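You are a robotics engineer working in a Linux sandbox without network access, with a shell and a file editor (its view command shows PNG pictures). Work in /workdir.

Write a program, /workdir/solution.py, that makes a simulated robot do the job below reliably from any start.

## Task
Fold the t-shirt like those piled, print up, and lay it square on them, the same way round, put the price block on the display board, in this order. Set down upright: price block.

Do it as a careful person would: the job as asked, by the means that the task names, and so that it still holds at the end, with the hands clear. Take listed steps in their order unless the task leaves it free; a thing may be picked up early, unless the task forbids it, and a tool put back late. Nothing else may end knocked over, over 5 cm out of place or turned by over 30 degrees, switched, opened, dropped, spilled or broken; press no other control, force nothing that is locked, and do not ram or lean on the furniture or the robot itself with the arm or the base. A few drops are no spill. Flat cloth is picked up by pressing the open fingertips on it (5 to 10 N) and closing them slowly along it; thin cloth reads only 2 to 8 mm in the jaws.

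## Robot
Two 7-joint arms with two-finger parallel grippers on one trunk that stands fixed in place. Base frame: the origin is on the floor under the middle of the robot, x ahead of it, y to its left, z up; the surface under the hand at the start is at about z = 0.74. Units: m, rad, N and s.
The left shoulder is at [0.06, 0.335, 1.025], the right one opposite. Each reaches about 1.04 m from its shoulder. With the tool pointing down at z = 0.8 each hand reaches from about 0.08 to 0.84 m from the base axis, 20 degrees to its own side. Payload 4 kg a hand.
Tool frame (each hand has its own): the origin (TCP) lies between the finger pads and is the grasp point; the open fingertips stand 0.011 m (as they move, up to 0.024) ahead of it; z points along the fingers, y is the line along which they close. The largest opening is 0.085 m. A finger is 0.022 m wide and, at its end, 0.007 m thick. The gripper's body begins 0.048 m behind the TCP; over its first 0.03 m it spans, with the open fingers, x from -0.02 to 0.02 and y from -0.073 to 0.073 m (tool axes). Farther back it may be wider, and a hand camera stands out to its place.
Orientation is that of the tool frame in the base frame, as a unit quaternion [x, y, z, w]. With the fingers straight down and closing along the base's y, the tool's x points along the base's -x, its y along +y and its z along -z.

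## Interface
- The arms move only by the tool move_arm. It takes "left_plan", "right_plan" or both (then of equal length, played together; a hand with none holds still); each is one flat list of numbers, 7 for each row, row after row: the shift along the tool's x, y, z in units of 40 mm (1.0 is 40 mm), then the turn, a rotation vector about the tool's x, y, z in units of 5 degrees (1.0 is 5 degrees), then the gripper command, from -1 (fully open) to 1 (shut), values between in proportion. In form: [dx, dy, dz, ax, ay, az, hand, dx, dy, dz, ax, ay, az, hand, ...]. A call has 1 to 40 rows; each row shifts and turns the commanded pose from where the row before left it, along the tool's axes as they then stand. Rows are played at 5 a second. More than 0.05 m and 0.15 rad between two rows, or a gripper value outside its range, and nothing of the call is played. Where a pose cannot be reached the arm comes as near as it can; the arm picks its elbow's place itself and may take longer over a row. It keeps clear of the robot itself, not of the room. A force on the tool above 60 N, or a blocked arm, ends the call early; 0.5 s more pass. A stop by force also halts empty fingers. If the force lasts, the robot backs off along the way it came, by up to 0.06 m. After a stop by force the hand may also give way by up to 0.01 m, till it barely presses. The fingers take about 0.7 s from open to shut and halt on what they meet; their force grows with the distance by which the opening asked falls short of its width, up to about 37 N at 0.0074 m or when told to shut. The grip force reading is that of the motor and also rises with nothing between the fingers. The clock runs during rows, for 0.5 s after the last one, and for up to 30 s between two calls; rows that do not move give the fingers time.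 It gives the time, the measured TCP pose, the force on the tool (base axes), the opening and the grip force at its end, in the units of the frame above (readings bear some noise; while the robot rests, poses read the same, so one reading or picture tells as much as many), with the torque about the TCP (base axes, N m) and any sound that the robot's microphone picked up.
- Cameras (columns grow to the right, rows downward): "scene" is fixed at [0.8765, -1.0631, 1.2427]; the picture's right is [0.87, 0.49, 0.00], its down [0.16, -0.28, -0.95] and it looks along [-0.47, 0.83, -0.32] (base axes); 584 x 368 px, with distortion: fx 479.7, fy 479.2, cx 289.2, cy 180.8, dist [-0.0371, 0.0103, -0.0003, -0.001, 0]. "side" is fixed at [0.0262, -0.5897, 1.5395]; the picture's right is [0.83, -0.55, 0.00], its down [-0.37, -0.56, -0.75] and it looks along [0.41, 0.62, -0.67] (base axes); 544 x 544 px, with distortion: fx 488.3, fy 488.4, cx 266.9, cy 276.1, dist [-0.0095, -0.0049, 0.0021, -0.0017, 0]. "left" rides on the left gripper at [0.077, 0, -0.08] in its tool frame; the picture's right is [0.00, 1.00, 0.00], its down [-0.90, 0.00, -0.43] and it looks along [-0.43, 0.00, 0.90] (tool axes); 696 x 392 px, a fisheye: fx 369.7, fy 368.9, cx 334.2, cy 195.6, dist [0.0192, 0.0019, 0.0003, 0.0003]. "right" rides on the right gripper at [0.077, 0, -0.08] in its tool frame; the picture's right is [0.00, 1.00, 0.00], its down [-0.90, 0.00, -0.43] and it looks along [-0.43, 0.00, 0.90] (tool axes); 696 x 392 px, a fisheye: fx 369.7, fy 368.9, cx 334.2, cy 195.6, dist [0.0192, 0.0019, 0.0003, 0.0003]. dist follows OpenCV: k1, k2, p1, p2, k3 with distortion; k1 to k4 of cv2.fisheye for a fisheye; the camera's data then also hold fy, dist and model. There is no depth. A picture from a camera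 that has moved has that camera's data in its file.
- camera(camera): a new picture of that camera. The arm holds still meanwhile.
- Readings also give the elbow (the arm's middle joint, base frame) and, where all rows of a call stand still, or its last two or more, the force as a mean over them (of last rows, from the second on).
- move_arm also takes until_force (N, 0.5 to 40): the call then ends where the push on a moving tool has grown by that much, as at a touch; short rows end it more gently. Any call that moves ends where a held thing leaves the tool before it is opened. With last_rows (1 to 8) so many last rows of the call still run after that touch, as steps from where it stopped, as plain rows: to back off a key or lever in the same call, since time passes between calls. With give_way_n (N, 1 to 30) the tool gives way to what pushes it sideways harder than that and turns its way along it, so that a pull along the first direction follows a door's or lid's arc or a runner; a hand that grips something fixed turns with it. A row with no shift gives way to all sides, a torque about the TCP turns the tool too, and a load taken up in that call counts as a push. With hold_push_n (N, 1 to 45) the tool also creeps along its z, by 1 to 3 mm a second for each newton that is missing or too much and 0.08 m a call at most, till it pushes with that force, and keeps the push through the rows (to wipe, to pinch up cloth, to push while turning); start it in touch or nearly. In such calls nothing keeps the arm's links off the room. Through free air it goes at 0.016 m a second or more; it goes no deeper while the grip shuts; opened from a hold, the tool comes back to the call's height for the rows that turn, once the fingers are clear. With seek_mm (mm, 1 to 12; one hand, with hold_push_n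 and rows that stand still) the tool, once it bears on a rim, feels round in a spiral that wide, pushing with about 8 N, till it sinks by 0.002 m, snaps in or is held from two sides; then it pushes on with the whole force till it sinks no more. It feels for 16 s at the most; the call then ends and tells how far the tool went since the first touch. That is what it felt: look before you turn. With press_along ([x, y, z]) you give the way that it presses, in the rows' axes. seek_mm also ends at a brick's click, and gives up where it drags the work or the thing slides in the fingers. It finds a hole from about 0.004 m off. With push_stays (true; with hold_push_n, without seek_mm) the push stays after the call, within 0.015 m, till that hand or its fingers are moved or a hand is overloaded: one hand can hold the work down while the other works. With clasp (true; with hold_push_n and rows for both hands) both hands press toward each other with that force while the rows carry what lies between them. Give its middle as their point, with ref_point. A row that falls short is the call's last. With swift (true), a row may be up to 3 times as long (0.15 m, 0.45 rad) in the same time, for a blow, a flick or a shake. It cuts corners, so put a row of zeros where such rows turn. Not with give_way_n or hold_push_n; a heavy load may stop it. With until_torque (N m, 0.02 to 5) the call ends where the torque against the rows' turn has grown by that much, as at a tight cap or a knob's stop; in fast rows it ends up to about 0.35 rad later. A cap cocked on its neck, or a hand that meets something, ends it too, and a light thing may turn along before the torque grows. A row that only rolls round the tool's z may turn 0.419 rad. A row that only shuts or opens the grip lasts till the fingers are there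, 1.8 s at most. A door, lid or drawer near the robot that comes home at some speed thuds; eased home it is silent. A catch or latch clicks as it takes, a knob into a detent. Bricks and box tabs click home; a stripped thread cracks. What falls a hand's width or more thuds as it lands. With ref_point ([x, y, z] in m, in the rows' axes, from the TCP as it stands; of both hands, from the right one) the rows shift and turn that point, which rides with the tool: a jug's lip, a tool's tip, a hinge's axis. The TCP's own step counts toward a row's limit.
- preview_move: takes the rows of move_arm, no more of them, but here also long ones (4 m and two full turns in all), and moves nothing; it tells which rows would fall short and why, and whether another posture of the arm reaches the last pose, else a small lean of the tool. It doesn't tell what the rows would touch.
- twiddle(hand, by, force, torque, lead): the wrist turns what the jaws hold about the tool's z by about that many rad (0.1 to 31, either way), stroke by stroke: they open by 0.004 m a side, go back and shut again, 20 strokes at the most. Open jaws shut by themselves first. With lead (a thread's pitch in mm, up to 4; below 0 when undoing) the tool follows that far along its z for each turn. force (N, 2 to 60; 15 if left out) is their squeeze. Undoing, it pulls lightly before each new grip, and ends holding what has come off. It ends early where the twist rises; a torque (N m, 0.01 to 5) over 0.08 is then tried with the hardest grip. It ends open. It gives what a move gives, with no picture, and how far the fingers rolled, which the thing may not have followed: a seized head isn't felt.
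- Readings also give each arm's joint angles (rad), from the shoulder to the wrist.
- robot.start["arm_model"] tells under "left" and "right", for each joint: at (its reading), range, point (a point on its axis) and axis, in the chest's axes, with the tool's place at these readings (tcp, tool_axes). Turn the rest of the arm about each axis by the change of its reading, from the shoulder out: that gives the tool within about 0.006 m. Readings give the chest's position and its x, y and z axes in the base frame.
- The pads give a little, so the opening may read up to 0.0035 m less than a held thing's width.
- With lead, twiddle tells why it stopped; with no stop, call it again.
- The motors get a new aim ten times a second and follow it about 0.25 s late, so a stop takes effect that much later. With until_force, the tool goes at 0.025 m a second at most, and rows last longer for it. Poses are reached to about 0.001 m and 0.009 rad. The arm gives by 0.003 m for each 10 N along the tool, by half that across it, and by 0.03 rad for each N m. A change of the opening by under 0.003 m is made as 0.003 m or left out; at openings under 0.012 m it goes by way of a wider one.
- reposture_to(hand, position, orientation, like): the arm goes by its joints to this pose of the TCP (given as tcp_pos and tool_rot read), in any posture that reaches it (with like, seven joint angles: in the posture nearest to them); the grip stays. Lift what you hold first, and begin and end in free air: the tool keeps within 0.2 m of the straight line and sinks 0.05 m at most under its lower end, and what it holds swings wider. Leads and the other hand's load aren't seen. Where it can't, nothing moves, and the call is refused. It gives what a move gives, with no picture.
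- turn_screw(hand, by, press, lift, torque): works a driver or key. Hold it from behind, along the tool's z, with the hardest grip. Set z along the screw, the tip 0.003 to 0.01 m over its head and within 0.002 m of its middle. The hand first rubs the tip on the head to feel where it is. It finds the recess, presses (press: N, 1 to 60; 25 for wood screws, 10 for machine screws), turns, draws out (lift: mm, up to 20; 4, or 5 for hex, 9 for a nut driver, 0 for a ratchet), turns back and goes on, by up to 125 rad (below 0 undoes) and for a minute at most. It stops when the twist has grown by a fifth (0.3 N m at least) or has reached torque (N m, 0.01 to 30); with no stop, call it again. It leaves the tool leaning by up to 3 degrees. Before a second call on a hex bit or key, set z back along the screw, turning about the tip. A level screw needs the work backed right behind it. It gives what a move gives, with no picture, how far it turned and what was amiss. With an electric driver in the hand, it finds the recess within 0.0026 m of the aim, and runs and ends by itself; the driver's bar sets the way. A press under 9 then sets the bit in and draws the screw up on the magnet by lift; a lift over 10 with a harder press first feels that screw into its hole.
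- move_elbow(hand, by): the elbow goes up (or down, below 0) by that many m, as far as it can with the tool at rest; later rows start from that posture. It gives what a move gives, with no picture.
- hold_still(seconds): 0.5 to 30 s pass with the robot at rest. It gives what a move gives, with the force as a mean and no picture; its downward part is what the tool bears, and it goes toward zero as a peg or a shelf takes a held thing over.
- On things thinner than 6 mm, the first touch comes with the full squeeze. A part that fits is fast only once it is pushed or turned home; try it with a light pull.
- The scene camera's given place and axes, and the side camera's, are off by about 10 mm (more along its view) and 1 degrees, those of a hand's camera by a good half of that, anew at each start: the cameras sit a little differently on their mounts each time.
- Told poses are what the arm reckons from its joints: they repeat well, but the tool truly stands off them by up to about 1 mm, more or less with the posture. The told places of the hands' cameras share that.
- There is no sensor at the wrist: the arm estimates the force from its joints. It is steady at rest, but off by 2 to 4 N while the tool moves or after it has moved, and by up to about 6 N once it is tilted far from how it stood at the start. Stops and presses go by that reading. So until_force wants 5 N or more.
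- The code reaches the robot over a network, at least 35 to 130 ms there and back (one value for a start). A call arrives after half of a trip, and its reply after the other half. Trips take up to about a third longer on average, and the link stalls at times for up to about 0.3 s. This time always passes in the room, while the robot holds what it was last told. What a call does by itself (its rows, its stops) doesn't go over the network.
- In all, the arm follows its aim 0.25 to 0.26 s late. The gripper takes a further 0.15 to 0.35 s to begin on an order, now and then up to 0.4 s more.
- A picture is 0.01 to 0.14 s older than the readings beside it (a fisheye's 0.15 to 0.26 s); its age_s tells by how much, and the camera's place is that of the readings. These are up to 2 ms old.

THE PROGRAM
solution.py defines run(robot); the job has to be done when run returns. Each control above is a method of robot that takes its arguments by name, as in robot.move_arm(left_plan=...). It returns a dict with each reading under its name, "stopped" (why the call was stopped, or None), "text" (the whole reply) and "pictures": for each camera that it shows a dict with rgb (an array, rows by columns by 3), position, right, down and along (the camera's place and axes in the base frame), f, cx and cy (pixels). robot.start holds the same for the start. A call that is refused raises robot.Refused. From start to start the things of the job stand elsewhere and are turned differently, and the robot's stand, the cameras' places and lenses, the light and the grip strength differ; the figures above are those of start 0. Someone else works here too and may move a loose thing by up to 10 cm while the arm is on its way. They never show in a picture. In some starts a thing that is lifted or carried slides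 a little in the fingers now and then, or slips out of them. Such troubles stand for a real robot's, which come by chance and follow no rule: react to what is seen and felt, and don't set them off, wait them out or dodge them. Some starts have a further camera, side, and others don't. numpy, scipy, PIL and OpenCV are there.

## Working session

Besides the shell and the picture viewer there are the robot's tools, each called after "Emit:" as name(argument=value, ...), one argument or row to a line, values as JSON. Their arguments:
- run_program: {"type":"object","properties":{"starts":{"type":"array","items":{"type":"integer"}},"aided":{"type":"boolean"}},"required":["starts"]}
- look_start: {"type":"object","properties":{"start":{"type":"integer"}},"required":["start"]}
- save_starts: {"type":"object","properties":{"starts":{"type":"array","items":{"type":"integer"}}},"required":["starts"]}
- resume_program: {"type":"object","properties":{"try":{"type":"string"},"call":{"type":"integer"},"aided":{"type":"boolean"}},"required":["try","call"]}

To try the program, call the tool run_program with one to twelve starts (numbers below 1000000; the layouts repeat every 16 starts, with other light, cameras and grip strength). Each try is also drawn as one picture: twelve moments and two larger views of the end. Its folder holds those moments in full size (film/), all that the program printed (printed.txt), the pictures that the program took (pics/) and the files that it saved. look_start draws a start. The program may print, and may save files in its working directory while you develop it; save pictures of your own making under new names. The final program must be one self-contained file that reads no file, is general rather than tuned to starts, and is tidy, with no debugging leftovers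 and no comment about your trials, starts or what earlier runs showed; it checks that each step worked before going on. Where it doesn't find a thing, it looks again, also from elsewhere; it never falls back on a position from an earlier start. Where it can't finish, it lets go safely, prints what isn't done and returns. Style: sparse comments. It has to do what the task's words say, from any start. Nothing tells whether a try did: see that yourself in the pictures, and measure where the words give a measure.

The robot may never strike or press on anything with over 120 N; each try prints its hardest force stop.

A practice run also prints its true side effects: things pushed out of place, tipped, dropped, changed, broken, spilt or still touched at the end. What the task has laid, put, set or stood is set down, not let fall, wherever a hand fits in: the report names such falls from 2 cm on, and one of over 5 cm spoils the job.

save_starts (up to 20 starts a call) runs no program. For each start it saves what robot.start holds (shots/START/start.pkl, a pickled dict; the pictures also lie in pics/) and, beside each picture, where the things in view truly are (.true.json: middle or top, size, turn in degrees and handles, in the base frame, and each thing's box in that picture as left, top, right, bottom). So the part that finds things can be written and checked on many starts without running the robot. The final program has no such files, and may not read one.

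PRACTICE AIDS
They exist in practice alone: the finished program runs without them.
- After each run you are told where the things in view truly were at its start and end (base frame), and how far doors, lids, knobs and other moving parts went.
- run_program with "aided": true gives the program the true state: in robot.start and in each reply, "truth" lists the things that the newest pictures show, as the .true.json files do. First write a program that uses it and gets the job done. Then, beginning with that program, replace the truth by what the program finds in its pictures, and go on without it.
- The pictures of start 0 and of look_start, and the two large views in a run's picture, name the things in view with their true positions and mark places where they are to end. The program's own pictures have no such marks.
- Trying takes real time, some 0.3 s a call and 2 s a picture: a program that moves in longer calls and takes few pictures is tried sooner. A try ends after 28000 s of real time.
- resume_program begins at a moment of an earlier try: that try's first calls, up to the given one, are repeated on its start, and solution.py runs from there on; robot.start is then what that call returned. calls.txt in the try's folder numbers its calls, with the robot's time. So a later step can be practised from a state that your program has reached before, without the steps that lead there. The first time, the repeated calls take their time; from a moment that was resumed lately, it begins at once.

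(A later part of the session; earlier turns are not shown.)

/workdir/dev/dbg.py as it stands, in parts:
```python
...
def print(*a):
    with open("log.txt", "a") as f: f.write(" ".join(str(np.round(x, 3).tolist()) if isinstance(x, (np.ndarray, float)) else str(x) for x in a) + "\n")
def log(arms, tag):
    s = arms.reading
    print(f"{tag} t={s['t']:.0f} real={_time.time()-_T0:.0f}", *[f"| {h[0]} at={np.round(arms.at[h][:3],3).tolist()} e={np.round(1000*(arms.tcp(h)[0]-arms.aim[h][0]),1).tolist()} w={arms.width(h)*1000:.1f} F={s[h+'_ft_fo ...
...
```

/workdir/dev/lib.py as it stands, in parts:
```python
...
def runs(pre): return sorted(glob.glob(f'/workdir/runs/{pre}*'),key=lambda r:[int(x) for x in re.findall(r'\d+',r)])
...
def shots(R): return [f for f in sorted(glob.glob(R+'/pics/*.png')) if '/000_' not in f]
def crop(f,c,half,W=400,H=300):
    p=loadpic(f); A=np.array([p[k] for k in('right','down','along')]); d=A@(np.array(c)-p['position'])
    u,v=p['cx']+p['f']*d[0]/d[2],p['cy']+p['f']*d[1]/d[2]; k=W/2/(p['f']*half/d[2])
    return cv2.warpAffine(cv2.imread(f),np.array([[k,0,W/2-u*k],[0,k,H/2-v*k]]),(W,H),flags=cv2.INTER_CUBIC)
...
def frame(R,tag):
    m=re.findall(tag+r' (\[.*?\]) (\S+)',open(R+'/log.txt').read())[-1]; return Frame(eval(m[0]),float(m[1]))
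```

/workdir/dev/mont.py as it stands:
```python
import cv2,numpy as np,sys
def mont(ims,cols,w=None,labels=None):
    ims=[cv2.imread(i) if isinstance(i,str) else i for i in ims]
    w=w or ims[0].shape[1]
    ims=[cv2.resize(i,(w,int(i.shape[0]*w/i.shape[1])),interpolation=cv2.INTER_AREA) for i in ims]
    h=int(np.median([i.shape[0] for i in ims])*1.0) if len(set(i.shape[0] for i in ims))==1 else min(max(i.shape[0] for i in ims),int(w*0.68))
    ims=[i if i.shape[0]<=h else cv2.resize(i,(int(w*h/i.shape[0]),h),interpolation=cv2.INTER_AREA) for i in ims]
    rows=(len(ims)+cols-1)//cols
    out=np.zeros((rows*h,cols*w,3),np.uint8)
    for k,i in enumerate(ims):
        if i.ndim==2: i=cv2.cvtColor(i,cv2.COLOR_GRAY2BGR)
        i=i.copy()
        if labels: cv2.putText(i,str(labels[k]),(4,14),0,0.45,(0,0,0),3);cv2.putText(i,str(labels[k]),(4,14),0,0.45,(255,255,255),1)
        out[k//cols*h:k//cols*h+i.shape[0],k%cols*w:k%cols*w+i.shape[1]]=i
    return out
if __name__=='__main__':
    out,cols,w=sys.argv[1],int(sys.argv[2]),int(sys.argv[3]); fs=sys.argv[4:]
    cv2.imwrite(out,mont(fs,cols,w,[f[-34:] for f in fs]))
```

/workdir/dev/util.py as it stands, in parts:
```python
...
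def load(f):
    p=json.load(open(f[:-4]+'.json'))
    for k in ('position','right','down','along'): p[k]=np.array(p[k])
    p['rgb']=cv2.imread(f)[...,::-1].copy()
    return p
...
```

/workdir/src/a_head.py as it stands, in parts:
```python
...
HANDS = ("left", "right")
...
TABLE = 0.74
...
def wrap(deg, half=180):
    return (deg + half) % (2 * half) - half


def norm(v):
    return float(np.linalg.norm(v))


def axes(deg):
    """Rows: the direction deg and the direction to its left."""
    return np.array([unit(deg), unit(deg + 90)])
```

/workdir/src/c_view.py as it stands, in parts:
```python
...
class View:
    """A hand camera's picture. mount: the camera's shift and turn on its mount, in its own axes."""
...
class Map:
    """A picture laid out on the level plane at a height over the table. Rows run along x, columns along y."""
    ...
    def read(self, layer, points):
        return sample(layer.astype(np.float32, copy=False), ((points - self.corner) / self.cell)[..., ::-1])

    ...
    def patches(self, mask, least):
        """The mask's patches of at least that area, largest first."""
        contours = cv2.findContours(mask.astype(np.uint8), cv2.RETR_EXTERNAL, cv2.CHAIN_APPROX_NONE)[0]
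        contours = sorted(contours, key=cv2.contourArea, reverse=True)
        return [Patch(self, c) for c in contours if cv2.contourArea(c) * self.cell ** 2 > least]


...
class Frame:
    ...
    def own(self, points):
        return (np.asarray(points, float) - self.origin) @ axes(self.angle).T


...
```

```bash
cd /workdir && cat dev/lib.py dev/stages.py dev/fake.py dev/ev.sh && python3 dev/stages.py 013
```

```text
import sys,json,pickle,glob,re,os
sys.path.insert(0,'/workdir/dev')
from mont import mont
for _f in ('a_head','b_arm','c_view','d_shapes'): exec(open(f'/workdir/src/{_f}.py').read())
def loadpic(f):
    p=json.load(open(f[:-4]+'.json')); p['rgb']=cv2.imread(f)[...,::-1].copy(); return p
_M={}
def view(f):
    d=os.path.dirname(f); h='left' if 'left' in f else 'right'
    if (d,h) not in _M:
        cf=f'{d}/mount_{h}.npy'
        if not os.path.exists(cf):
            p=loadpic(f'{d}/000_{h}.png'); A=np.array([p[k] for k in ('right','down','along')]).T
            R=A@np.array([[0,1,0],[-0.9028,0,-0.4301],[-0.4301,0,0.9028]])
            np.save(cf,View(p).find_mount(np.array(p['position'])-R@[0.077,0,-0.08],R))
        _M[d,h]=np.load(cf)
    return View(loadpic(f),_M[d,h])
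def draw(m,pts=(),label='',cols=((0,0,255),(255,0,0),(0,255,0),(255,0,255))):
    im=np.ascontiguousarray(np.clip(m.rgb[...,::-1]*150,0,255).astype(np.uint8))
    for P,c in zip(pts,cols):
        for p in np.atleast_2d(P): cv2.circle(im,tuple(int(round(a)) for a in ((p-m.corner)/m.cell)[::-1]),1 if len(np.atleast_2d(P))>8 else 3,c,-1)
    im=np.ascontiguousarray(im[::-1,::-1]); cv2.putText(im,label,(2,12),0,0.42,(255,255,255),1); return im
def runs(pre): return sorted(glob.glob(f'/workdir/runs/{pre}*'),key=lambda r:[int(x) for x in re.findall(r'\d+',r)])
def truths(R):
    return [np.array(eval(re.search(r'\[\[.*\]\]',l).group(0))) for l in open(R+'/log.txt') if 'truth' in l]
def shots(R): return [f for f in sorted(glob.glob(R+'/pics/*.png')) if '/000_' not in f]
def crop(f,c,half,W=400,H=300):
    p=loadpic(f); A=np.array([p[k] for k in('right','down','along')]); d=A@(np.array(c)-p['position'])
    u,v=p['cx']+p['f']*d[0]/d[2],p['cy']+p['f']*d[1]/d[2]; k=W/2/(p['f']*half/d[2])
    return cv2.warpAffine(cv2.imread(f),np.array([[k,0,W/2-u*k],[0,k,H/2-v*k]]),(W,H),flags=cv2.INTER_CUBIC)
def truths5(R):
    out=[]
    for l in open(R+'/log.txt'):
        if 'truth' in l:
            m=re.search(r'(\[\[.*\]\]) (\[.*\]) (\S+) (\S+)',l); out.append((np.array(eval(m.group(1))+[eval(m.group(2))]),float(m.group(4))))
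    return out
def frame(R,tag):
    m=re.findall(tag+r' (\[.*?\]) (\S+)',open(R+'/log.txt').read())[-1]; return Frame(eval(m[0]),float(m[1]))
exec(open('/workdir/dev/lib.py').read())
def upright(f,F,c,W,H,level,cell,pts=()):
    m=Map(view(f),F.world([c,0]),max(W,H)/2+0.05,level,cell); im=draw(m,pts); n=im.shape[0]
    im=cv2.warpAffine(im,cv2.getRotationMatrix2D((n/2,n/2),-F.angle,1),(n,n)); w,h=int(W/cell/2),int(H/cell/2)
    return im[n//2-h:n//2+h,n//2-w:n//2+w]
if __name__=='__main__':
  cell=float(sys.argv[2]) if len(sys.argv)>2 else 0.0022
  ims=[]
  for R in runs(sys.argv[1]):
    S=[f for f in shots(R) if 'scene' not in f and json.load(open(f[:-4]+'.json'))['position'][2]>1.12]
    Rt=[f for f in S if 'right' in f]; Lt=[f for f in S if 'left' in f]
    try: b=frame(R,'flat')
    except Exception: b=frame(R,'bench')
    guide=[b.world(both_sides([(0,0),(0,0.095),(0.42,0.095),(0.42,0)],spacing=0.035))]
    row=[upright(f,b,0.19,W,0.5,0.008,cell,guide if k else ()) for k,(f,W) in enumerate(zip([Rt[i] for i in (1,2,(len(Rt)-3)//2+2,-2,-1)] if len(Rt)>4 else Rt,(0.54,0.54,0.4,0.27,0.27)))]
    if len(Lt)>2:
        p=frame(R,'pile'); row.append(cv2.resize(upright(Lt[2],p,0,0.26,0.3,0.066,cell*0.6,[p.world(rectangle(PILE_SIZE))[::3]]),(int(0.26/cell/0.6),row[0].shape[0])))
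    im=np.hstack(row); im=np.ascontiguousarray(np.pad(im,((0,0),(0,int(2.46/cell)-im.shape[1]),(0,0))))
    tag=' '.join(str(v) for v in eval(open(R+'/log.txt').readline()).values()) if open(R+'/log.txt').read(1)=='{' else ''
    cv2.putText(im,R.split('start')[1]+': '+tag,(2,12),0,0.45,(255,255,255),1); ims.append(im)
  ims+=[ims[0]*0]*(len(ims)%2)
  cv2.imwrite('/tmp/m1.jpg',np.vstack([np.hstack(ims[i:i+2]) for i in range(0,len(ims),2)]))
# dry run: a kinematic stand-in that replays a synthetic flat shirt
import sys,pickle,os,numpy as np,cv2,glob,json
from scipy.spatial.transform import Rotation as Rot
os.makedirs('/tmp/fake',exist_ok=True); os.chdir('/tmp/fake')
G={}; exec(open('/workdir/solution.py').read(),G)
class Fake:
    class Refused(Exception): pass
    def __init__(s,k):
        s.start=pickle.load(open(f'/workdir/shots/{k}/start.pkl','rb')); s.r=dict(s.start); s.r.update(text='',stopped=None); s.n=0
        T={}
        for f in glob.glob(f'/workdir/shots/{k}/pics/*.true.json'):
            for t in json.load(open(f))['things']:
                if 'centre' in t: T[t['name']]=t
        s.T=T; s.start['truth']=list(T.values())
    def move_arm(s,swift=False,**kw):
        for h in('left','right'):
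            if h+'_plan' not in kw: continue
            p=np.array(s.r[h+'_tcp_pos']);R=Rot.from_quat(s.r[h+'_tool_rot']); rows=np.reshape(kw[h+'_plan'],(-1,7)); k=3 if swift else 1
            for r in rows:
                assert np.linalg.norm(r[:3])*0.04<=0.05*k and np.radians(np.linalg.norm(r[3:6])*5)<=0.15*k,r
                p=p+R.apply(r[:3]*0.04);R=R*Rot.from_rotvec(r[3:6]*5,degrees=True)
            s.r=dict(s.r); s.r[h+'_tcp_pos']=list(p);s.r[h+'_tool_rot']=list(R.as_quat());s.r[h+'_gripper_width']=max(0.003,(1-r[6])*0.0425)
        s.r['t']+=len(rows)*0.2+0.6
        return s.r
    def move_elbow(s,**k): return s.r
    def camera(s,camera):
        if camera not in('left','right'): return {'pictures':{}}
        p=dict(s.start['pictures'][camera]);R=Rot.from_quat(s.r[camera+'_tool_rot']).as_matrix()
        p.update(position=s.r[camera+'_tcp_pos']+R@[0.077,0,-0.08],right=R@[0,1,0],down=R@[-0.9028,0,-0.4301],along=R@[-0.4301,0,0.9028])
        im=np.full((392,696,3),140,np.uint8); v=G['View'](p); B=s.T['display board']; F=G['Frame'](B['centre'][:2],B['yaw']+90)
        def poly(P,z,c):
            P=np.concatenate([np.linspace(a,b,20) for a,b in zip(P,np.roll(P,-1,0))]); cv2.fillPoly(im,[v.project(np.c_[P,np.full(len(P),z)]).astype(np.int32)],c)
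        sq=np.array([[1,1],[1,-1],[-1,-1],[-1,1]])
        poly(F.world(sq*[0.17,0.115]),0.752,(190,150,115)); poly(F.world(sq*[0.115,0.095]+[0.034,0]),0.79,(170,135,55)); poly(F.world(sq*0.03),0.79,(80,110,200))
        n=F.world(sq*[0.17,0.115]).min(0); H=np.array([[0,0.06],[0.085,0.24],[0.165,0.2],[0.145,0.158],[0.42,0.158]])
        s.n+=camera=='right'
        if s.n==1: poly(G['Frame'](s.T['yellow t-shirt']['centre'][:2],-10).world(sq*0.088),0.745,(170,135,55))
        else: poly(np.concatenate([H,H[::-1]*[1,-1]])+[max(n[0],0.36),n[1]-0.28],0.745,(170,135,55))
        K=s.T['price block']; poly(G['Frame'](K['centre'][:2],K['yaw']).world(sq*[0.028,0.015]),0.776,(190,40,40))
        p['rgb']=im; return {'pictures':{camera:p}}
for k in sys.argv[1:]:
    if os.path.exists('log.txt'): os.remove('log.txt')
    G['run'](Fake(int(k))); print(k,open('log.txt').read())
#!/bin/bash
# ev.sh run [pattern]
cd /workdir; date
for R in $(ls -d runs/$1_* | sort -V); do echo "== ${R#*_}"; grep -E "^(${2:-xxx}|.*Error|.*Refused|   !!)" $R/log.txt | grep -v "changed by as much" | sed -E 's/ hand out of reach, approached as far as the arm can//; s/\(1 is at the shoulder\)//; s/row [0-9]+ \(//; s/\(the readings.*one//' | cut -c1-${3:-120}; done
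```

View /tmp/m1.jpg

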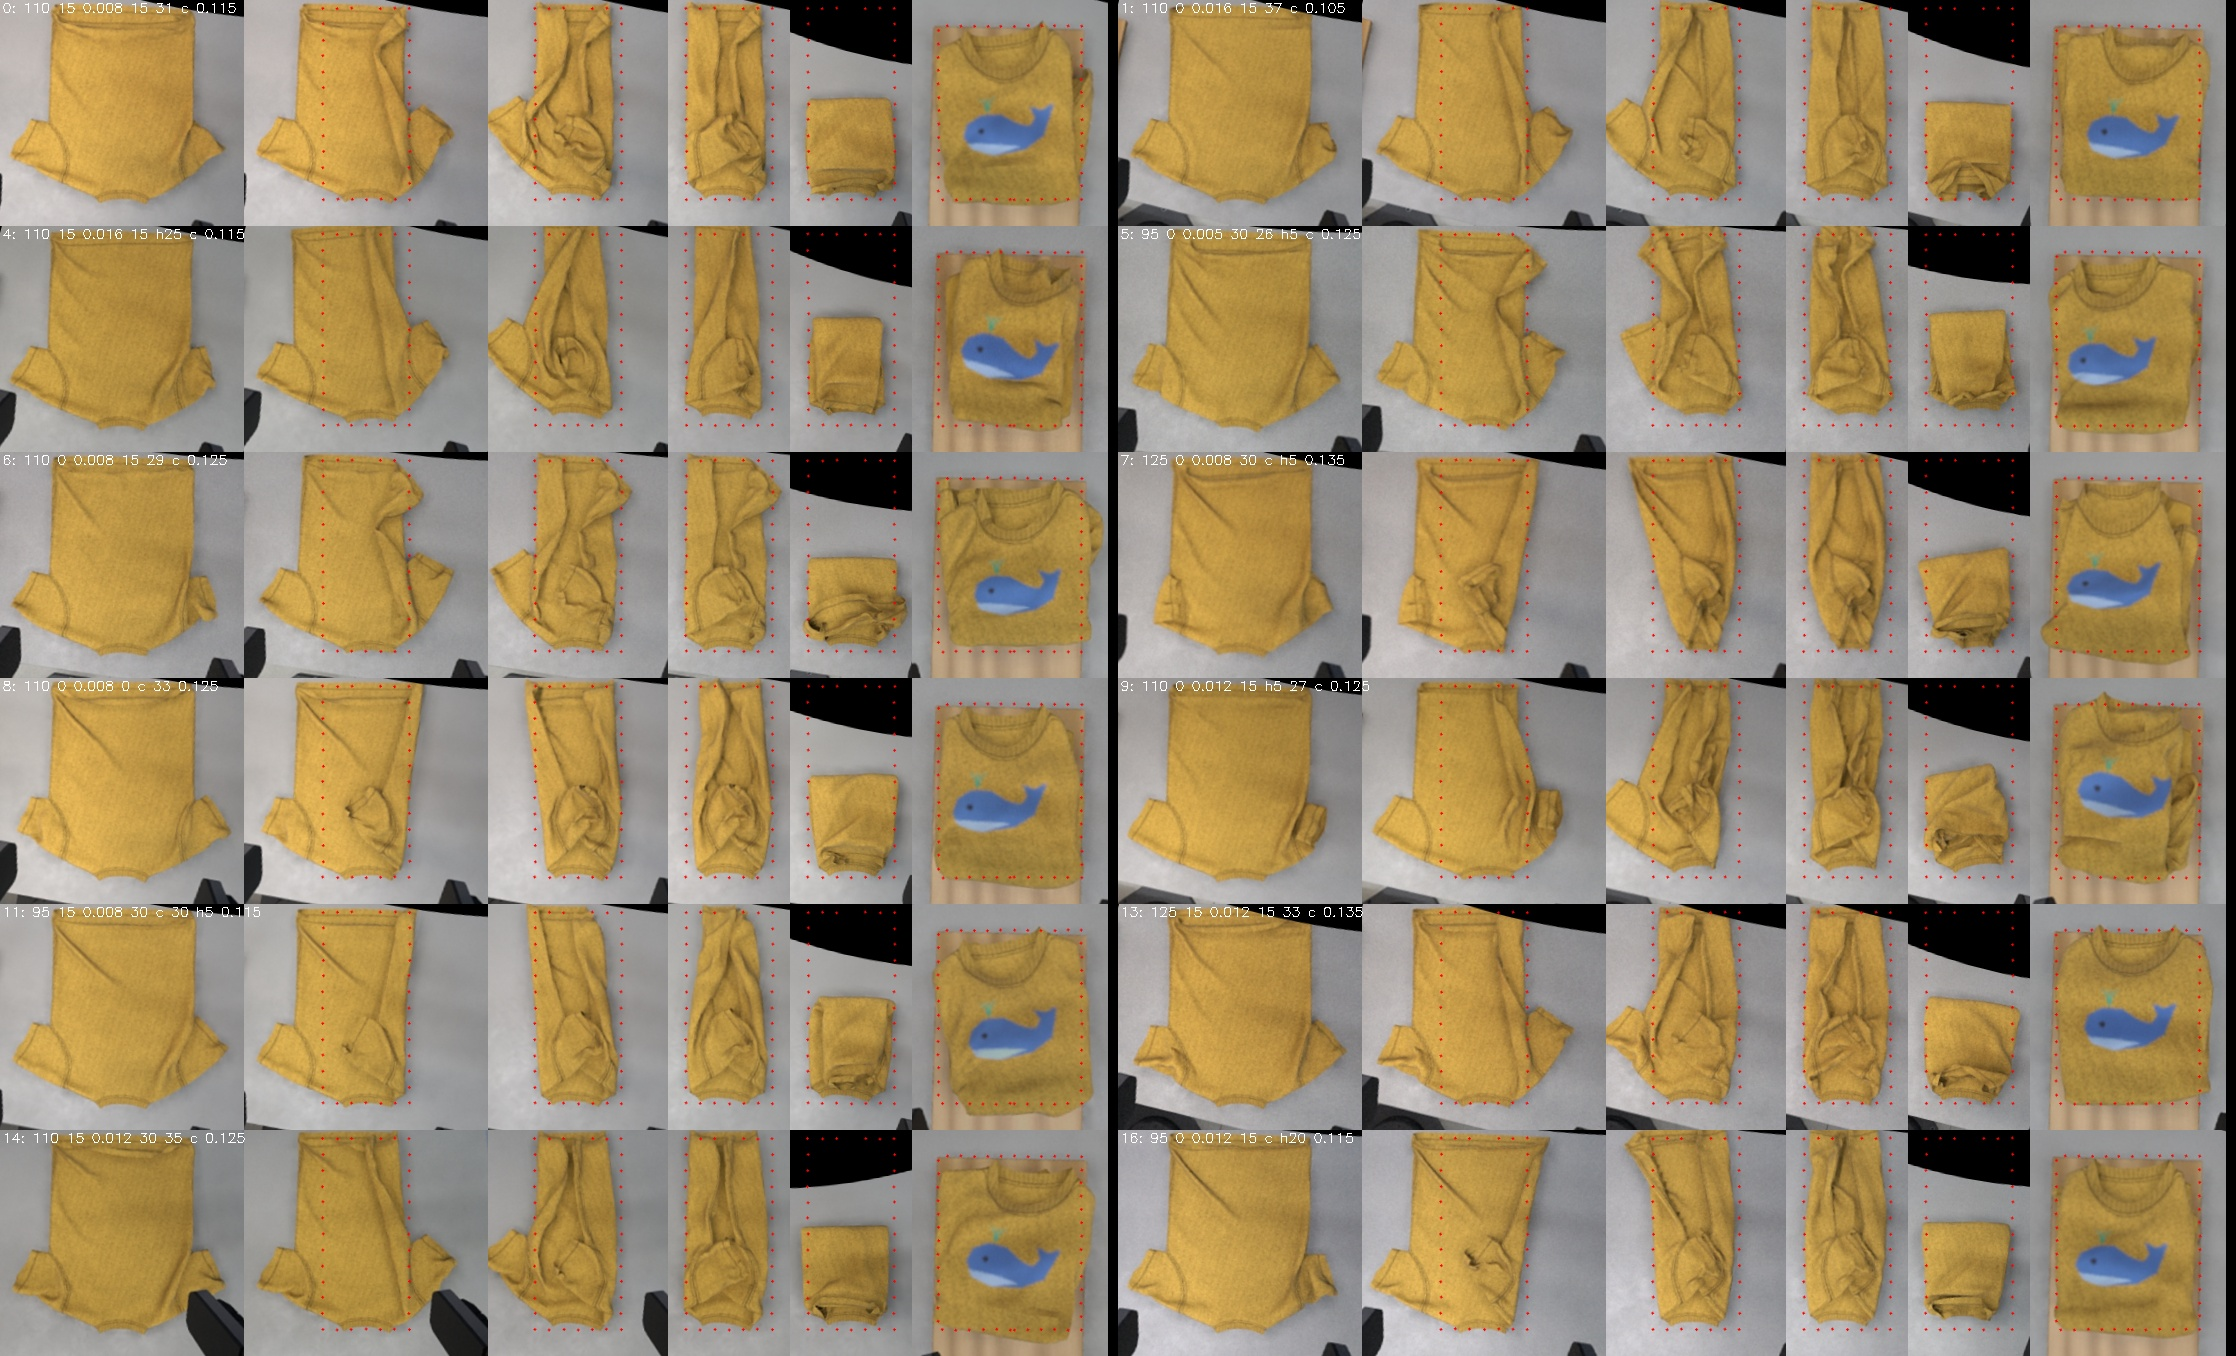

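```bash
cd /workdir && ls runs/013_start16/pics | grep png | tr '\n' ' ' && cat > /tmp/a.py <<'E'
exec(open('/workdir/dev/lib.py').read())
R='/workdir/runs/013_start16'
S=shots(R); L=[f for f in S if 'left' in f]; Sc=[f for f in S if 'scene' in f]; Rt=[f for f in S if 'right' in f]
p=frame(R,'pile')
a=[cv2.imread(L[0]),cv2.imread(L[2])]; b=[crop(f,[*p.origin,0.86],0.3,696,392) for f in Sc[:2]]
c=[cv2.imread(Rt[0]),cv2.imread(Rt[1])]
cv2.imwrite('/tmp/m2.jpg',np.vstack([np.hstack(a),np.hstack(b),np.hstack(c)]))
E
python3 /tmp/a.py; cat runs/013_start16/log.txt | cut -c1-230 | head -70
```

```text
000_left.png 000_right.png 000_scene.png 000_side.png 002_left.png 005_right.png 011_right.png 022_right.png 033_right.png 043_right.png 051_right.png 059_right.png 067_right.png 079_left.png 081_right.png 089_scene.png 096_left.png 097_scene.png 099_left.png 102_left.png 108_left.png {'rs': 95, 'ha': 0, 'ten': 0.012, 'inw': 15, 'seq': 'c h20', 'cx': 0.115}
   truth 2 [[0.456, -0.396, 0.741], [0.523, -0.366, 0.741], [0.608, -0.445, 0.741], [0.454, -0.311, 0.741]] [0.617, -0.363, 0.745] 0.2 0.851
board [0.499, 0.244] 16.279 0.969 pile [0.533, 0.252] 17.632 1.0
bench [0.39, -0.239] 9.61
   truth 4 [[0.456, -0.396, 0.741], [0.523, -0.366, 0.741], [0.608, -0.445, 0.741], [0.454, -0.311, 0.741]] [0.617, -0.363, 0.745] 0.2 0.851
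pinch t=14 real=38 | l at=[0.444, -0.299, 0.0] e=[0.4, 0.4, 1.4] w=2.0 F=[1.9, -0.5, 1.3] el=1.16 o=[18, 2, 5] | r at=[0.626, -0.554, 0.16] e=[1.0, -0.2, 0.7] w=85.3 F=[-0.4, 1.1, 0.7] el=1.31 o=[0, 0, -25]
   truth 9 [[0.456, -0.395, 0.741], [0.523, -0.366, 0.741], [0.608, -0.445, 0.741], [0.455, -0.304, 0.741]] [0.617, -0.363, 0.745] 0.21 0.851
pinch t=18 real=85 | l at=[0.444, -0.299, 0.0] e=[0.3, 0.5, 1.4] w=2.0 F=[0.3, -0.4, 1.4] el=1.16 o=[18, 2, 5] | r at=[0.606, -0.454, 0.0] e=[1.8, 0.5, 2.8] w=2.4 F=[0.6, -0.4, 6.6] el=1.28 o=[0, 0, -25]
carry t=24 real=180 | l at=[0.323, -0.022, 0.41] e=[-0.1, -0.5, 0.4] w=2.0 F=[1.1, 0.3, -1.6] el=1.44 o=[12, -13, -75] | r at=[0.398, -0.465, 0.41] e=[0.7, 0.6, -0.1] w=2.4 F=[0.3, -0.8, -0.2] el=1.44 o=[7, 16, 105]
carry t=28 real=228 | l at=[0.688, 0.04, 0.012] e=[0.3, 0.0, 0.1] w=2.0 F=[-0.4, 0.1, -0.4] el=1.21 o=[3, -15, -75] | r at=[0.763, -0.404, 0.012] e=[1.4, -0.3, 0.8] w=2.4 F=[0.1, -0.8, 0.8] el=1.16 o=[3, 13, 105]
   truth 16 [[0.419, -0.089, 0.742], [0.461, -0.393, 0.747], [0.75, -0.41, 0.751], [0.683, 0.024, 0.741]] [0.781, -0.199, 0.743] 0.81 0.781
hem [0.433, -0.236] 8.468 0.99
pinch t=50 real=290 | l at=[0.427, -0.099, 0.0] e=[0.6, 0.1, 1.9] w=2.4 F=[1.4, 0.4, 3.3] el=1.30 o=[2, -15, -82] | r at=[0.467, -0.376, 0.0] e=[1.6, -0.7, 1.5] w=2.0 F=[2.1, -1.3, 4.2] el=1.31 o=[-2, 15, 98]
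carry t=54 real=335 | l at=[0.305, -0.099, 0.47] e=[-0.7, 0.4, -0.2] w=2.4 F=[0.1, -1.0, -0.6] el=1.43 o=[12, -13, -80] | r at=[0.356, -0.399, 0.47] e=[0.7, 1.6, -0.2] w=2.0 F=[0.3, 0.8, -0.4] el=1.45 o=[7, 16, 100]
carry t=58 real=391 | l at=[0.784, -0.018, 0.006] e=[-0.6, -0.7, 0.9] w=2.4 F=[0.0, -0.4, -0.7] el=1.14 o=[12, -17, -80] | r at=[0.834, -0.318, 0.006] e=[-0.0, 0.8, 0.8] w=2.4 F=[0.6, -0.1, -0.2] el=1.13 o=[13, 12, 100]
   truth 24 [[0.809, -0.021, 0.752], [0.856, -0.318, 0.751], [0.532, -0.418, 0.755], [0.467, 0.017, 0.746]] [0.42, -0.236, 0.742] 0.95 0.775
flat [0.419, -0.235] 9.361 0.989 [0.001, -0.001]
turn right [0.08, 0.201] [0.115, -0.018]
pinch t=69 real=450 | l at=[0.51, 0.221, 0.22] e=[0.0, -0.1, 1.1] w=33.5 F=[0.0, -0.7, -1.1] el=1.41 o=[0, -10, 0] | r at=[0.53, -0.42, 0.0] e=[1.8, 0.4, 3.0] w=3.2 F=[-0.8, -2.0, 4.8] el=1.30 o=[0, 0, 24]
carry t=72 real=490 | l at=[0.51, 0.221, 0.22] e=[0.1, -0.1, 1.2] w=33.5 F=[-0.3, -0.1, -0.9] el=1.41 o=[0, -10, 0] | r at=[0.529, -0.198, 0.014] e=[1.0, 0.4, 0.3] w=3.2 F=[0.4, -0.7, -0.8] el=1.17 o=[6, -35, 24]
   truth 31 [[0.809, -0.022, 0.752], [0.849, -0.3, 0.765], [0.555, -0.181, 0.778], [0.467, 0.017, 0.746]] [0.42, -0.236, 0.742] 0.78 0.779
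turn right [0.396, 0.133] [0.418, 0.03]
pinch t=89 real=563 | l at=[0.51, 0.221, 0.22] e=[0.1, -0.1, 0.9] w=33.5 F=[-0.9, 0.1, -0.5] el=1.41 o=[0, -10, 0] | r at=[0.831, -0.302, 0.0] e=[-0.8, 1.5, 2.0] w=2.4 F=[0.9, -0.5, 2.2] el=1.13 o=[12, 2, 9]
carry t=91 real=588 | l at=[0.51, 0.221, 0.22] e=[0.1, -0.0, 0.9] w=33.5 F=[-1.4, 0.4, -0.7] el=1.41 o=[0, -10, 0] | r at=[0.836, -0.196, 0.008] e=[0.1, 1.0, 2.5] w=2.4 F=[-0.3, -1.8, 0.2] el=1.14 o=[22, -22, 9]
   truth 37 [[0.813, -0.009, 0.751], [0.848, -0.169, 0.769], [0.573, -0.185, 0.777], [0.477, 0.013, 0.748]] [0.436, -0.244, 0.742] 0.73 0.777
turn left [0.106, 0.23] [0.115, -0.037]
pinch t=100 real=639 | l at=[0.486, 0.009, 0.0] e=[-0.2, -0.6, 2.4] w=2.7 F=[1.4, -0.5, 4.6] el=1.30 o=[0, 0, -6] | r at=[0.51, -0.699, 0.22] e=[-0.3, 0.0, 0.5] w=35.2 F=[0.6, -2.6, -1.4] el=1.31 o=[0, 10, 0]
carry t=103 real=678 | l at=[0.538, -0.252, 0.014] e=[-0.1, -0.5, 1.6] w=2.7 F=[0.1, 0.9, -0.1] el=1.17 o=[14, -1, -6] | r at=[0.51, -0.699, 0.22] e=[-0.3, 0.1, 0.6] w=35.2 F=[0.7, -1.7, -1.5] el=1.31 o=[0, 10, 0]
   truth 43 [[0.796, -0.024, 0.748], [0.845, -0.168, 0.769], [0.581, -0.195, 0.761], [0.55, -0.269, 0.759]] [0.435, -0.232, 0.742] 0.53 0.772
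turn left [0.4, 0.128] [0.418, 0.03]
pinch t=118 real=799 | l at=[0.793, -0.044, 0.0] e=[0.1, -0.1, 1.9] w=2.7 F=[-0.3, 1.3, 1.9] el=1.15 o=[27, 2, 3] | r at=[0.51, -0.699, 0.22] e=[1.9, 1.8, 0.5] w=35.6 F=[1.3, 0.5, -1.1] el=1.31 o=[0, 10, 0]
carry t=120 real=824 | l at=[0.826, -0.137, 0.008] e=[-1.1, -0.4, 1.3] w=2.4 F=[0.8, -0.5, 0.8] el=1.13 o=[36, -11, 3] | r at=[0.51, -0.699, 0.22] e=[2.0, 1.8, 0.6] w=35.6 F=[1.3, 0.2, -1.3] el=1.31 o=[0, 10, 0]
   truth 49 [[0.838, -0.153, 0.765], [0.846, -0.167, 0.761], [0.588, -0.19, 0.761], [0.56, -0.264, 0.758]] [0.437, -0.226, 0.742] 0.48 0.779
strip [0.436, -0.222] 7.014
pinch t=134 real=896 | l at=[0.835, -0.106, 0.0] e=[0.5, -0.9, 3.7] w=3.2 F=[0.4, -1.3, 2.9] el=1.06 o=[22, -46, -65] | r at=[0.85, -0.211, 0.0] e=[0.4, 2.2, 3.1] w=4.4 F=[0.2, -1.1, 5.5] el=1.09 o=[19, 44, 67]
extra {'left': np.float64(0.004527930385100909), 'right': np.float64(0.007006202300661735)} 0.055
carry t=137 real=950 | l at=[0.648, -0.14, 0.15] e=[-0.4, 0.5, 1.2] w=3.2 F=[1.2, -1.5, -1.5] el=1.24 o=[3, -25, -83] | r at=[0.661, -0.25, 0.15] e=[-0.9, 1.2, -0.0] w=4.0 F=[1.7, 0.1, 0.7] el=1.29 o=[-3, 25, 97]
carry t=140 real=1003 | l at=[0.473, -0.162, 0.02] e=[-0.3, 0.4, 1.5] w=2.7 F=[-0.1, -2.8, -0.1] el=1.29 o=[33, -21, -83] | r at=[0.484, -0.272, 0.02] e=[-1.3, 1.2, 0.6] w=3.6 F=[0.4, -0.5, -0.1] el=1.29 o=[21, 28, 97]
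   truth 58 [[0.461, -0.211, 0.749], [0.451, -0.235, 0.746], [0.594, -0.188, 0.76], [0.568, -0.263, 0.754]] [0.447, -0.228, 0.742] 0.25 0.786
board [0.499, 0.245] 16.461 0.948 pile [0.534, 0.253] 17.844 1.0
   truth 60 [[0.461, -0.211, 0.749], [0.451, -0.235, 0.746], [0.594, -0.188, 0.76], [0.568, -0.263, 0.754]] [0.447, -0.228, 0.742] 0.25 0.786
packet [0.002, -0.093] [0.217, 0.099]
pinch t=161 real=1106 | l at=[0.621, -0.119, 0.0] e=[1.9, -0.1, 2.8] w=6.0 F=[-0.8, -0.6, 2.2] el=1.19 o=[3, -24, -83] | r at=[0.643, -0.269, 0.0] e=[-0.4, 3.1, 5.0] w=7.2 F=[0.0, 0.6, 7.2] el=1.24 o=[-3, 24, 97]
grip {'left': array([0.19591472, 0.07941006]), 'right': array([ 0.1995401 , -0.07259499])}
carry t=165 real=1194 | l at=[0.486, -0.136, 0.298] e=[1.9, -1.2, -1.8] w=6.0 F=[0.5, -0.8, -0.3] el=1.36 o=[3, -25, -83] | r at=[0.505, -0.287, 0.302] e=[0.5, 0.3, -0.6] w=7.2 F=[1.8, 1.2, -0.6] el=1.41 o=[-3, 25, 97]
carry t=168 real=1279 | l at=[0.662, 0.378, 0.274] e=[-0.1, -0.2, 0.8] w=6.0 F=[0.8, -0.3, -0.9] el=1.38 o=[27, -18, -72] | r at=[0.709, 0.233, 0.278] e=[-0.8, 1.2, 0.4] w=6.8 F=[-0.4, 0.6, -3.0] el=1.27 o=[21, 35, 108]
   truth 66 [[0.667, 0.351, 0.836], [0.696, 0.261, 0.847], [0.676, 0.319, 0.964], [0.71, 0.257, 0.93]] [0.723, 0.295, 0.823] 0.09 1.049
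carry t=172 real=1367 | l at=[0.425, 0.302, 0.065] e=[0.5, 0.1, 0.4] w=6.0 F=[3.0, -0.3, 0.6] el=1.40 o=[11, -10, -72] | r at=[0.468, 0.156, 0.065] e=[-1.3, 1.4, 1.2] w=6.8 F=[0.1, -1.2, -0.5] el=1.34 o=[26, 35, 108]
   truth 72 [[0.59, 0.33, 0.795], [0.598, 0.221, 0.796], [0.498, 0.266, 0.807], [0.548, 0.21, 0.811]] [0.636, 0.278, 0.795] 0.28 0.836
   truth 73 [[0.59, 0.33, 0.795], [0.598, 0.221, 0.796], [0.498, 0.266, 0.807], [0.548, 0.21, 0.811]] [0.636, 0.278, 0.795] 0.28 0.836
block [0.401, 0.465] 5.086 0.393 1.526 {'name': 'price block', 'centre': [0.403, 0.467, 0.758], 'size': [0.056, 0.03, 0.036], 'yaw': -84.0, 'tilt': 0, 'foot_top_z': [0.74, 0.776]}
   truth 75 [[0.59, 0.33, 0.795], [0.598, 0.221, 0.796], [0.498, 0.266, 0.807], [0.548, 0.21, 0.811]] [0.636, 0.278, 0.795] 0.28 0.836
block [0.406, 0.467] 5.509 0.708 1.617 {'name': 'price block', 'centre': [0.403, 0.467, 0.758], 'size': [0.056, 0.03, 0.036], 'yaw': -84.0, 'tilt': 0, 'foot_top_z': [0.74, 0.776]}
block t=186 real=1419 | l at=[0.406, 0.467, 0.012] e=[0.1, -2.1, -0.4] w=56.0 F=[0.6, 0.1, -1.6] el=1.37 o=[4, 0, 6] | r at=[0.51, -0.699, 0.22] e=[1.5, 1.2, -0.9] w=34.8 F=[0.8, 0.4, 0.9] el=1.31 o=[0, 10, 0]
block t=189 real=1424 | l at=[0.372, 0.208, 0.032] e=[-0.5, -1.8, 1.2] w=56.0 F=[-0.8, -0.5, -1.4] el=1.40 o=[4, 1, 16] | r at=[0.51, -0.699, 0.22] e=[1.4, 1.4, -0.5] w=34.8 F=[1.3, 0.2, 0.7] el=1.31 o=[0, 10, 0]
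   truth 78 [[0.59, 0.33, 0.795], [0.598, 0.221, 0.796], [0.498, 0.266, 0.807], [0.548, 0.21, 0.811]] [0.636, 0.278, 0.795] 0.28 0.836
   !! 79 ["stopped in row 5 (left hand): the force on the tool changed by as much as was asked; the commanded pose now lies on the row's line, as far along as the tool got"] [0.504, 0.52, 0.12, 2.272, -0.079, 0.3, -0.614] [-0.641,
block t=191 real=1428 | l at=[0.371, 0.206, 0.024] e=[0.0, 0.0, 0.0] w=56.0 F=[0.1, -0.4, 0.7] el=1.39 o=[3, 1, 17] | r at=[0.51, -0.699, 0.22] e=[1.5, 1.3, -0.7] w=34.8 F=[1.4, 0.0, 0.8] el=1.31 o=[0, 10, 0]
   truth 83 [[0.59, 0.33, 0.795], [0.598, 0.221, 0.796], [0.498, 0.266, 0.807], [0.548, 0.21, 0.811]] [0.636, 0.278, 0.795] 0.28 0.836
block [0.369, 0.205] 16.046 1.298 3.196 {'name': 'price block', 'centre': [0.37, 0.205, 0.77], 'size': [0.056, 0.03, 0.036], 'yaw': -73.0, 'tilt': 0, 'foot_top_z': [0.752, 0.788]}
```

View /tmp/m2.jpg

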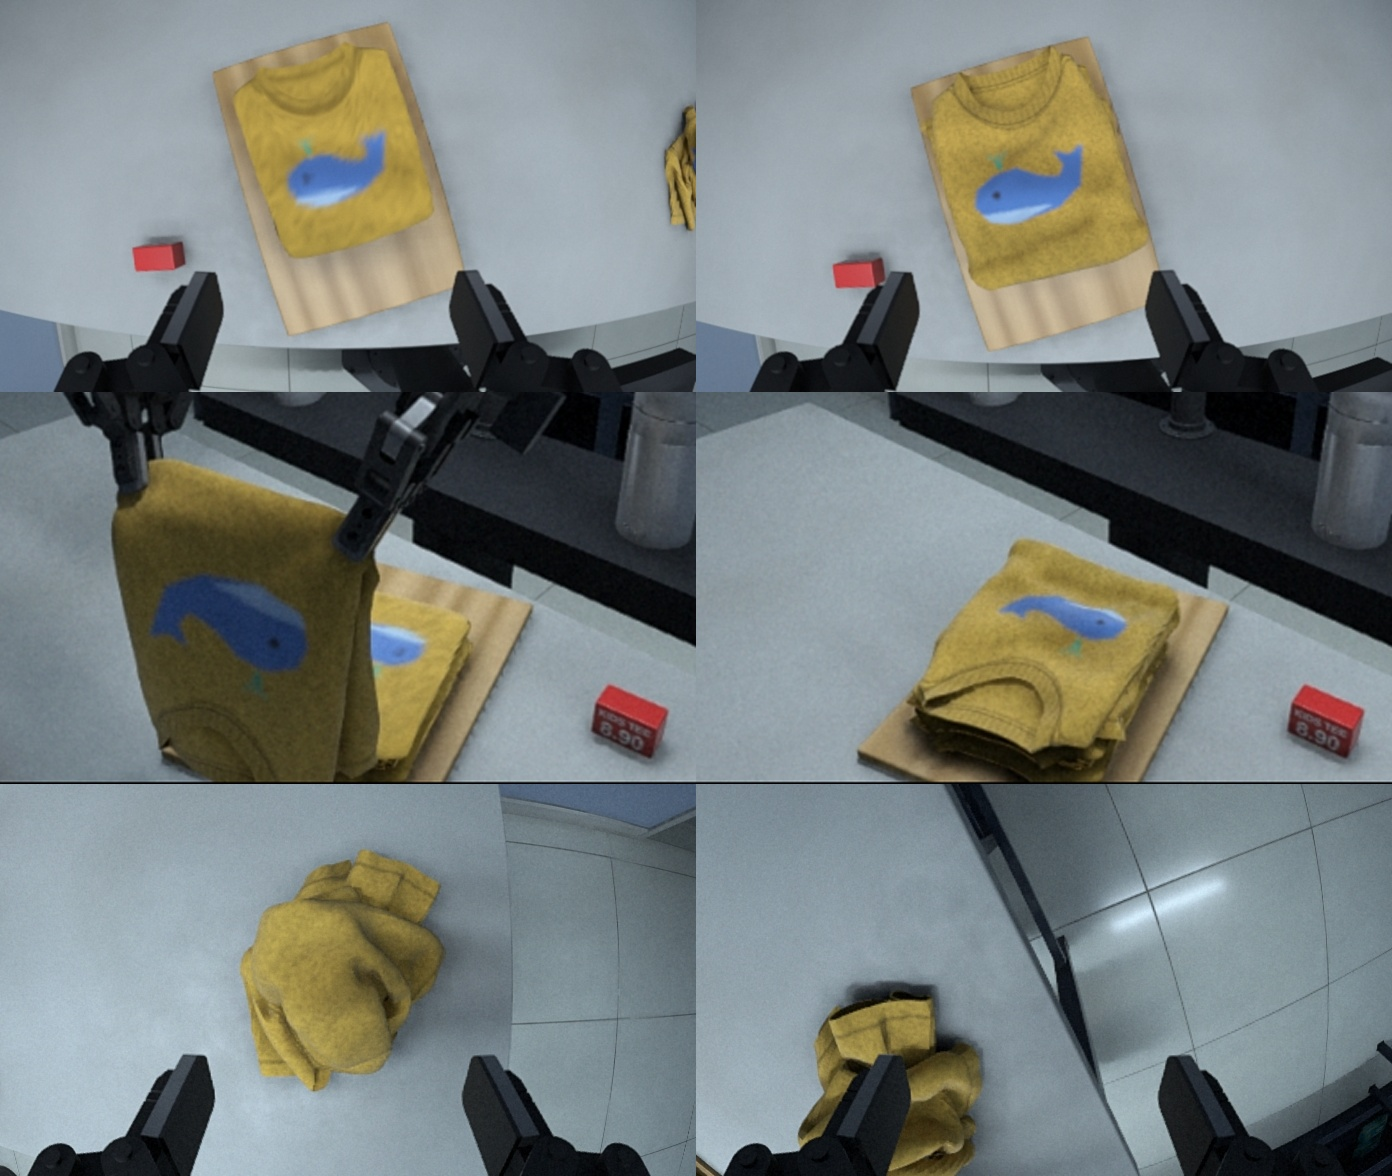

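```bash
cd /workdir && cp src/e_job.py dev/e_job_013.py && cat > /tmp/a.py <<'E'
exec(open('/workdir/dev/lib.py').read())
for R in runs('013')+runs('012_start5'):
    t=open(R+'/log.txt').read(); B=frame(R,'board')
    bl=[(eval(m[0]),float(m[1])) for m in re.findall(r"'centre': (\[.*?\]).*?'yaw': (\S+),",t)]
    print(R[-11:],[np.round(B.own(b[0][:2]),3).tolist()+[round(wrap(b[1]+90-B.angle,90))] for b in (bl[0],bl[-2] if len(bl)>2 else bl[-1])], re.findall(r'packet (.*)',t))
# wood rim test on the saved starts
out=[]
for k in range(60):
    st=pickle.load(open(f'/workdir/shots/{k}/start.pkl','rb')); T={}
    for f in glob.glob(f'/workdir/shots/{k}/pics/*.true.json'):
        for t in json.load(open(f))['things']:
            if 'centre' in t: T[t['name']]=t
    for h in HANDS:
        v=View(st['pictures'][h]); c=v.origin[:2]+v.axes[:2,2]*(v.origin[2]-TABLE)/-v.axes[2,2]
        ch=Map(v,c,0.4,0.03,0.003)
        for p in ch.patches(ch.cloth&(ch.warmth>0.52),0.005):
            rim=(p.distance>0.009)&(p.distance<0.03)&~ch.hidden
            w=np.mean(ch.warmth[rim]>0.2)
            d=[norm(p.middle-T[n]['centre'][:2]) for n in('display board','yellow t-shirt')]
            out.append((int(np.argmin(d)),min(d),w,p.area,k))
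o=np.array(out)
for c in(0,1): print(c,(o[:,0]==c).sum(),np.round(np.percentile(o[o[:,0]==c][:,1:4],[0,5,50,95,100],axis=0).T,3).tolist())
E
python3 /tmp/a.py
```

```text
/013_start0 [[-0.032, 0.243, -11], [0.03, 0.182, -20]] ['[-0.003, -0.104] [0.212, 0.092]']
/013_start1 [[-0.05, 0.196, 1], [-0.05, 0.196, 1]] ['[-0.015, -0.093] [0.202, 0.095]']
/013_start4 [[-0.091, 0.225, -4], [-0.091, 0.225, -4]] ['[-0.004, -0.087] [0.212, 0.083]']
/013_start5 [[-0.074, 0.209, -13], [-0.074, 0.209, -13]] ['[0.001, -0.095] [0.219, 0.096]']
/013_start6 [[-0.124, 0.248, -19], [-0.124, 0.248, -19]] ['[0.001, -0.13] [0.195, 0.095]']
/013_start7 [[-0.096, 0.254, 10], [-0.096, 0.254, 10]] ['[-0.003, -0.088] [0.212, 0.109]']
/013_start8 [[-0.064, 0.229, -14], [-0.064, 0.229, -14]] ['[-0.003, -0.096] [0.22, 0.1]']
/013_start9 [[-0.129, 0.236, 31], [-0.129, 0.236, 31]] ['[-0.011, -0.088] [0.222, 0.096]']
013_start11 [[-0.107, 0.196, 0], [-0.107, 0.196, 0]] ['[-0.006, -0.102] [0.222, 0.087]']
013_start13 [[-0.027, 0.241, 21], [-0.027, 0.241, 21]] ['[-0.006, -0.111] [0.22, 0.095]']
013_start14 [[-0.151, 0.201, 24], [-0.076, 0.202, 23]] ['[-0.003, -0.09] [0.218, 0.105]']
013_start16 [[-0.029, 0.24, -10], [-0.029, 0.24, -10]] ['[0.002, -0.093] [0.217, 0.099]']
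/012_start5 [[-0.074, 0.21, -13], [-0.074, 0.21, -13]] ['[0.0, -0.101] [0.218, 0.104]']Traceback (most recent call last):
  File "/tmp/a.py", line 19, in <module>
    d=[norm(p.middle-T[n]['centre'][:2]) for n in('display board','yellow t-shirt')]
                     ~^^^
KeyError: 'display board'
```

```bash
cd /workdir && sed -i "s/d=\[norm(p.middle-T\[n\]\['centre'\]\[:2\]) for n in/d=[norm(p.middle-T[n]['centre'][:2]) if n in T else 0.15 for n in/" /tmp/a.py && python3 /tmp/a.py | tail -2
```

```text
0 97 [[0.025, 0.03, 0.04, 0.095, 0.15], [0.322, 0.43, 0.499, 0.929, 1.0], [0.007, 0.01, 0.039, 0.042, 0.044]]
1 60 [[0.001, 0.004, 0.012, 0.032, 0.047], [0.0, 0.0, 0.0, 0.059, 0.092], [0.014, 0.019, 0.025, 0.029, 0.029]]
```

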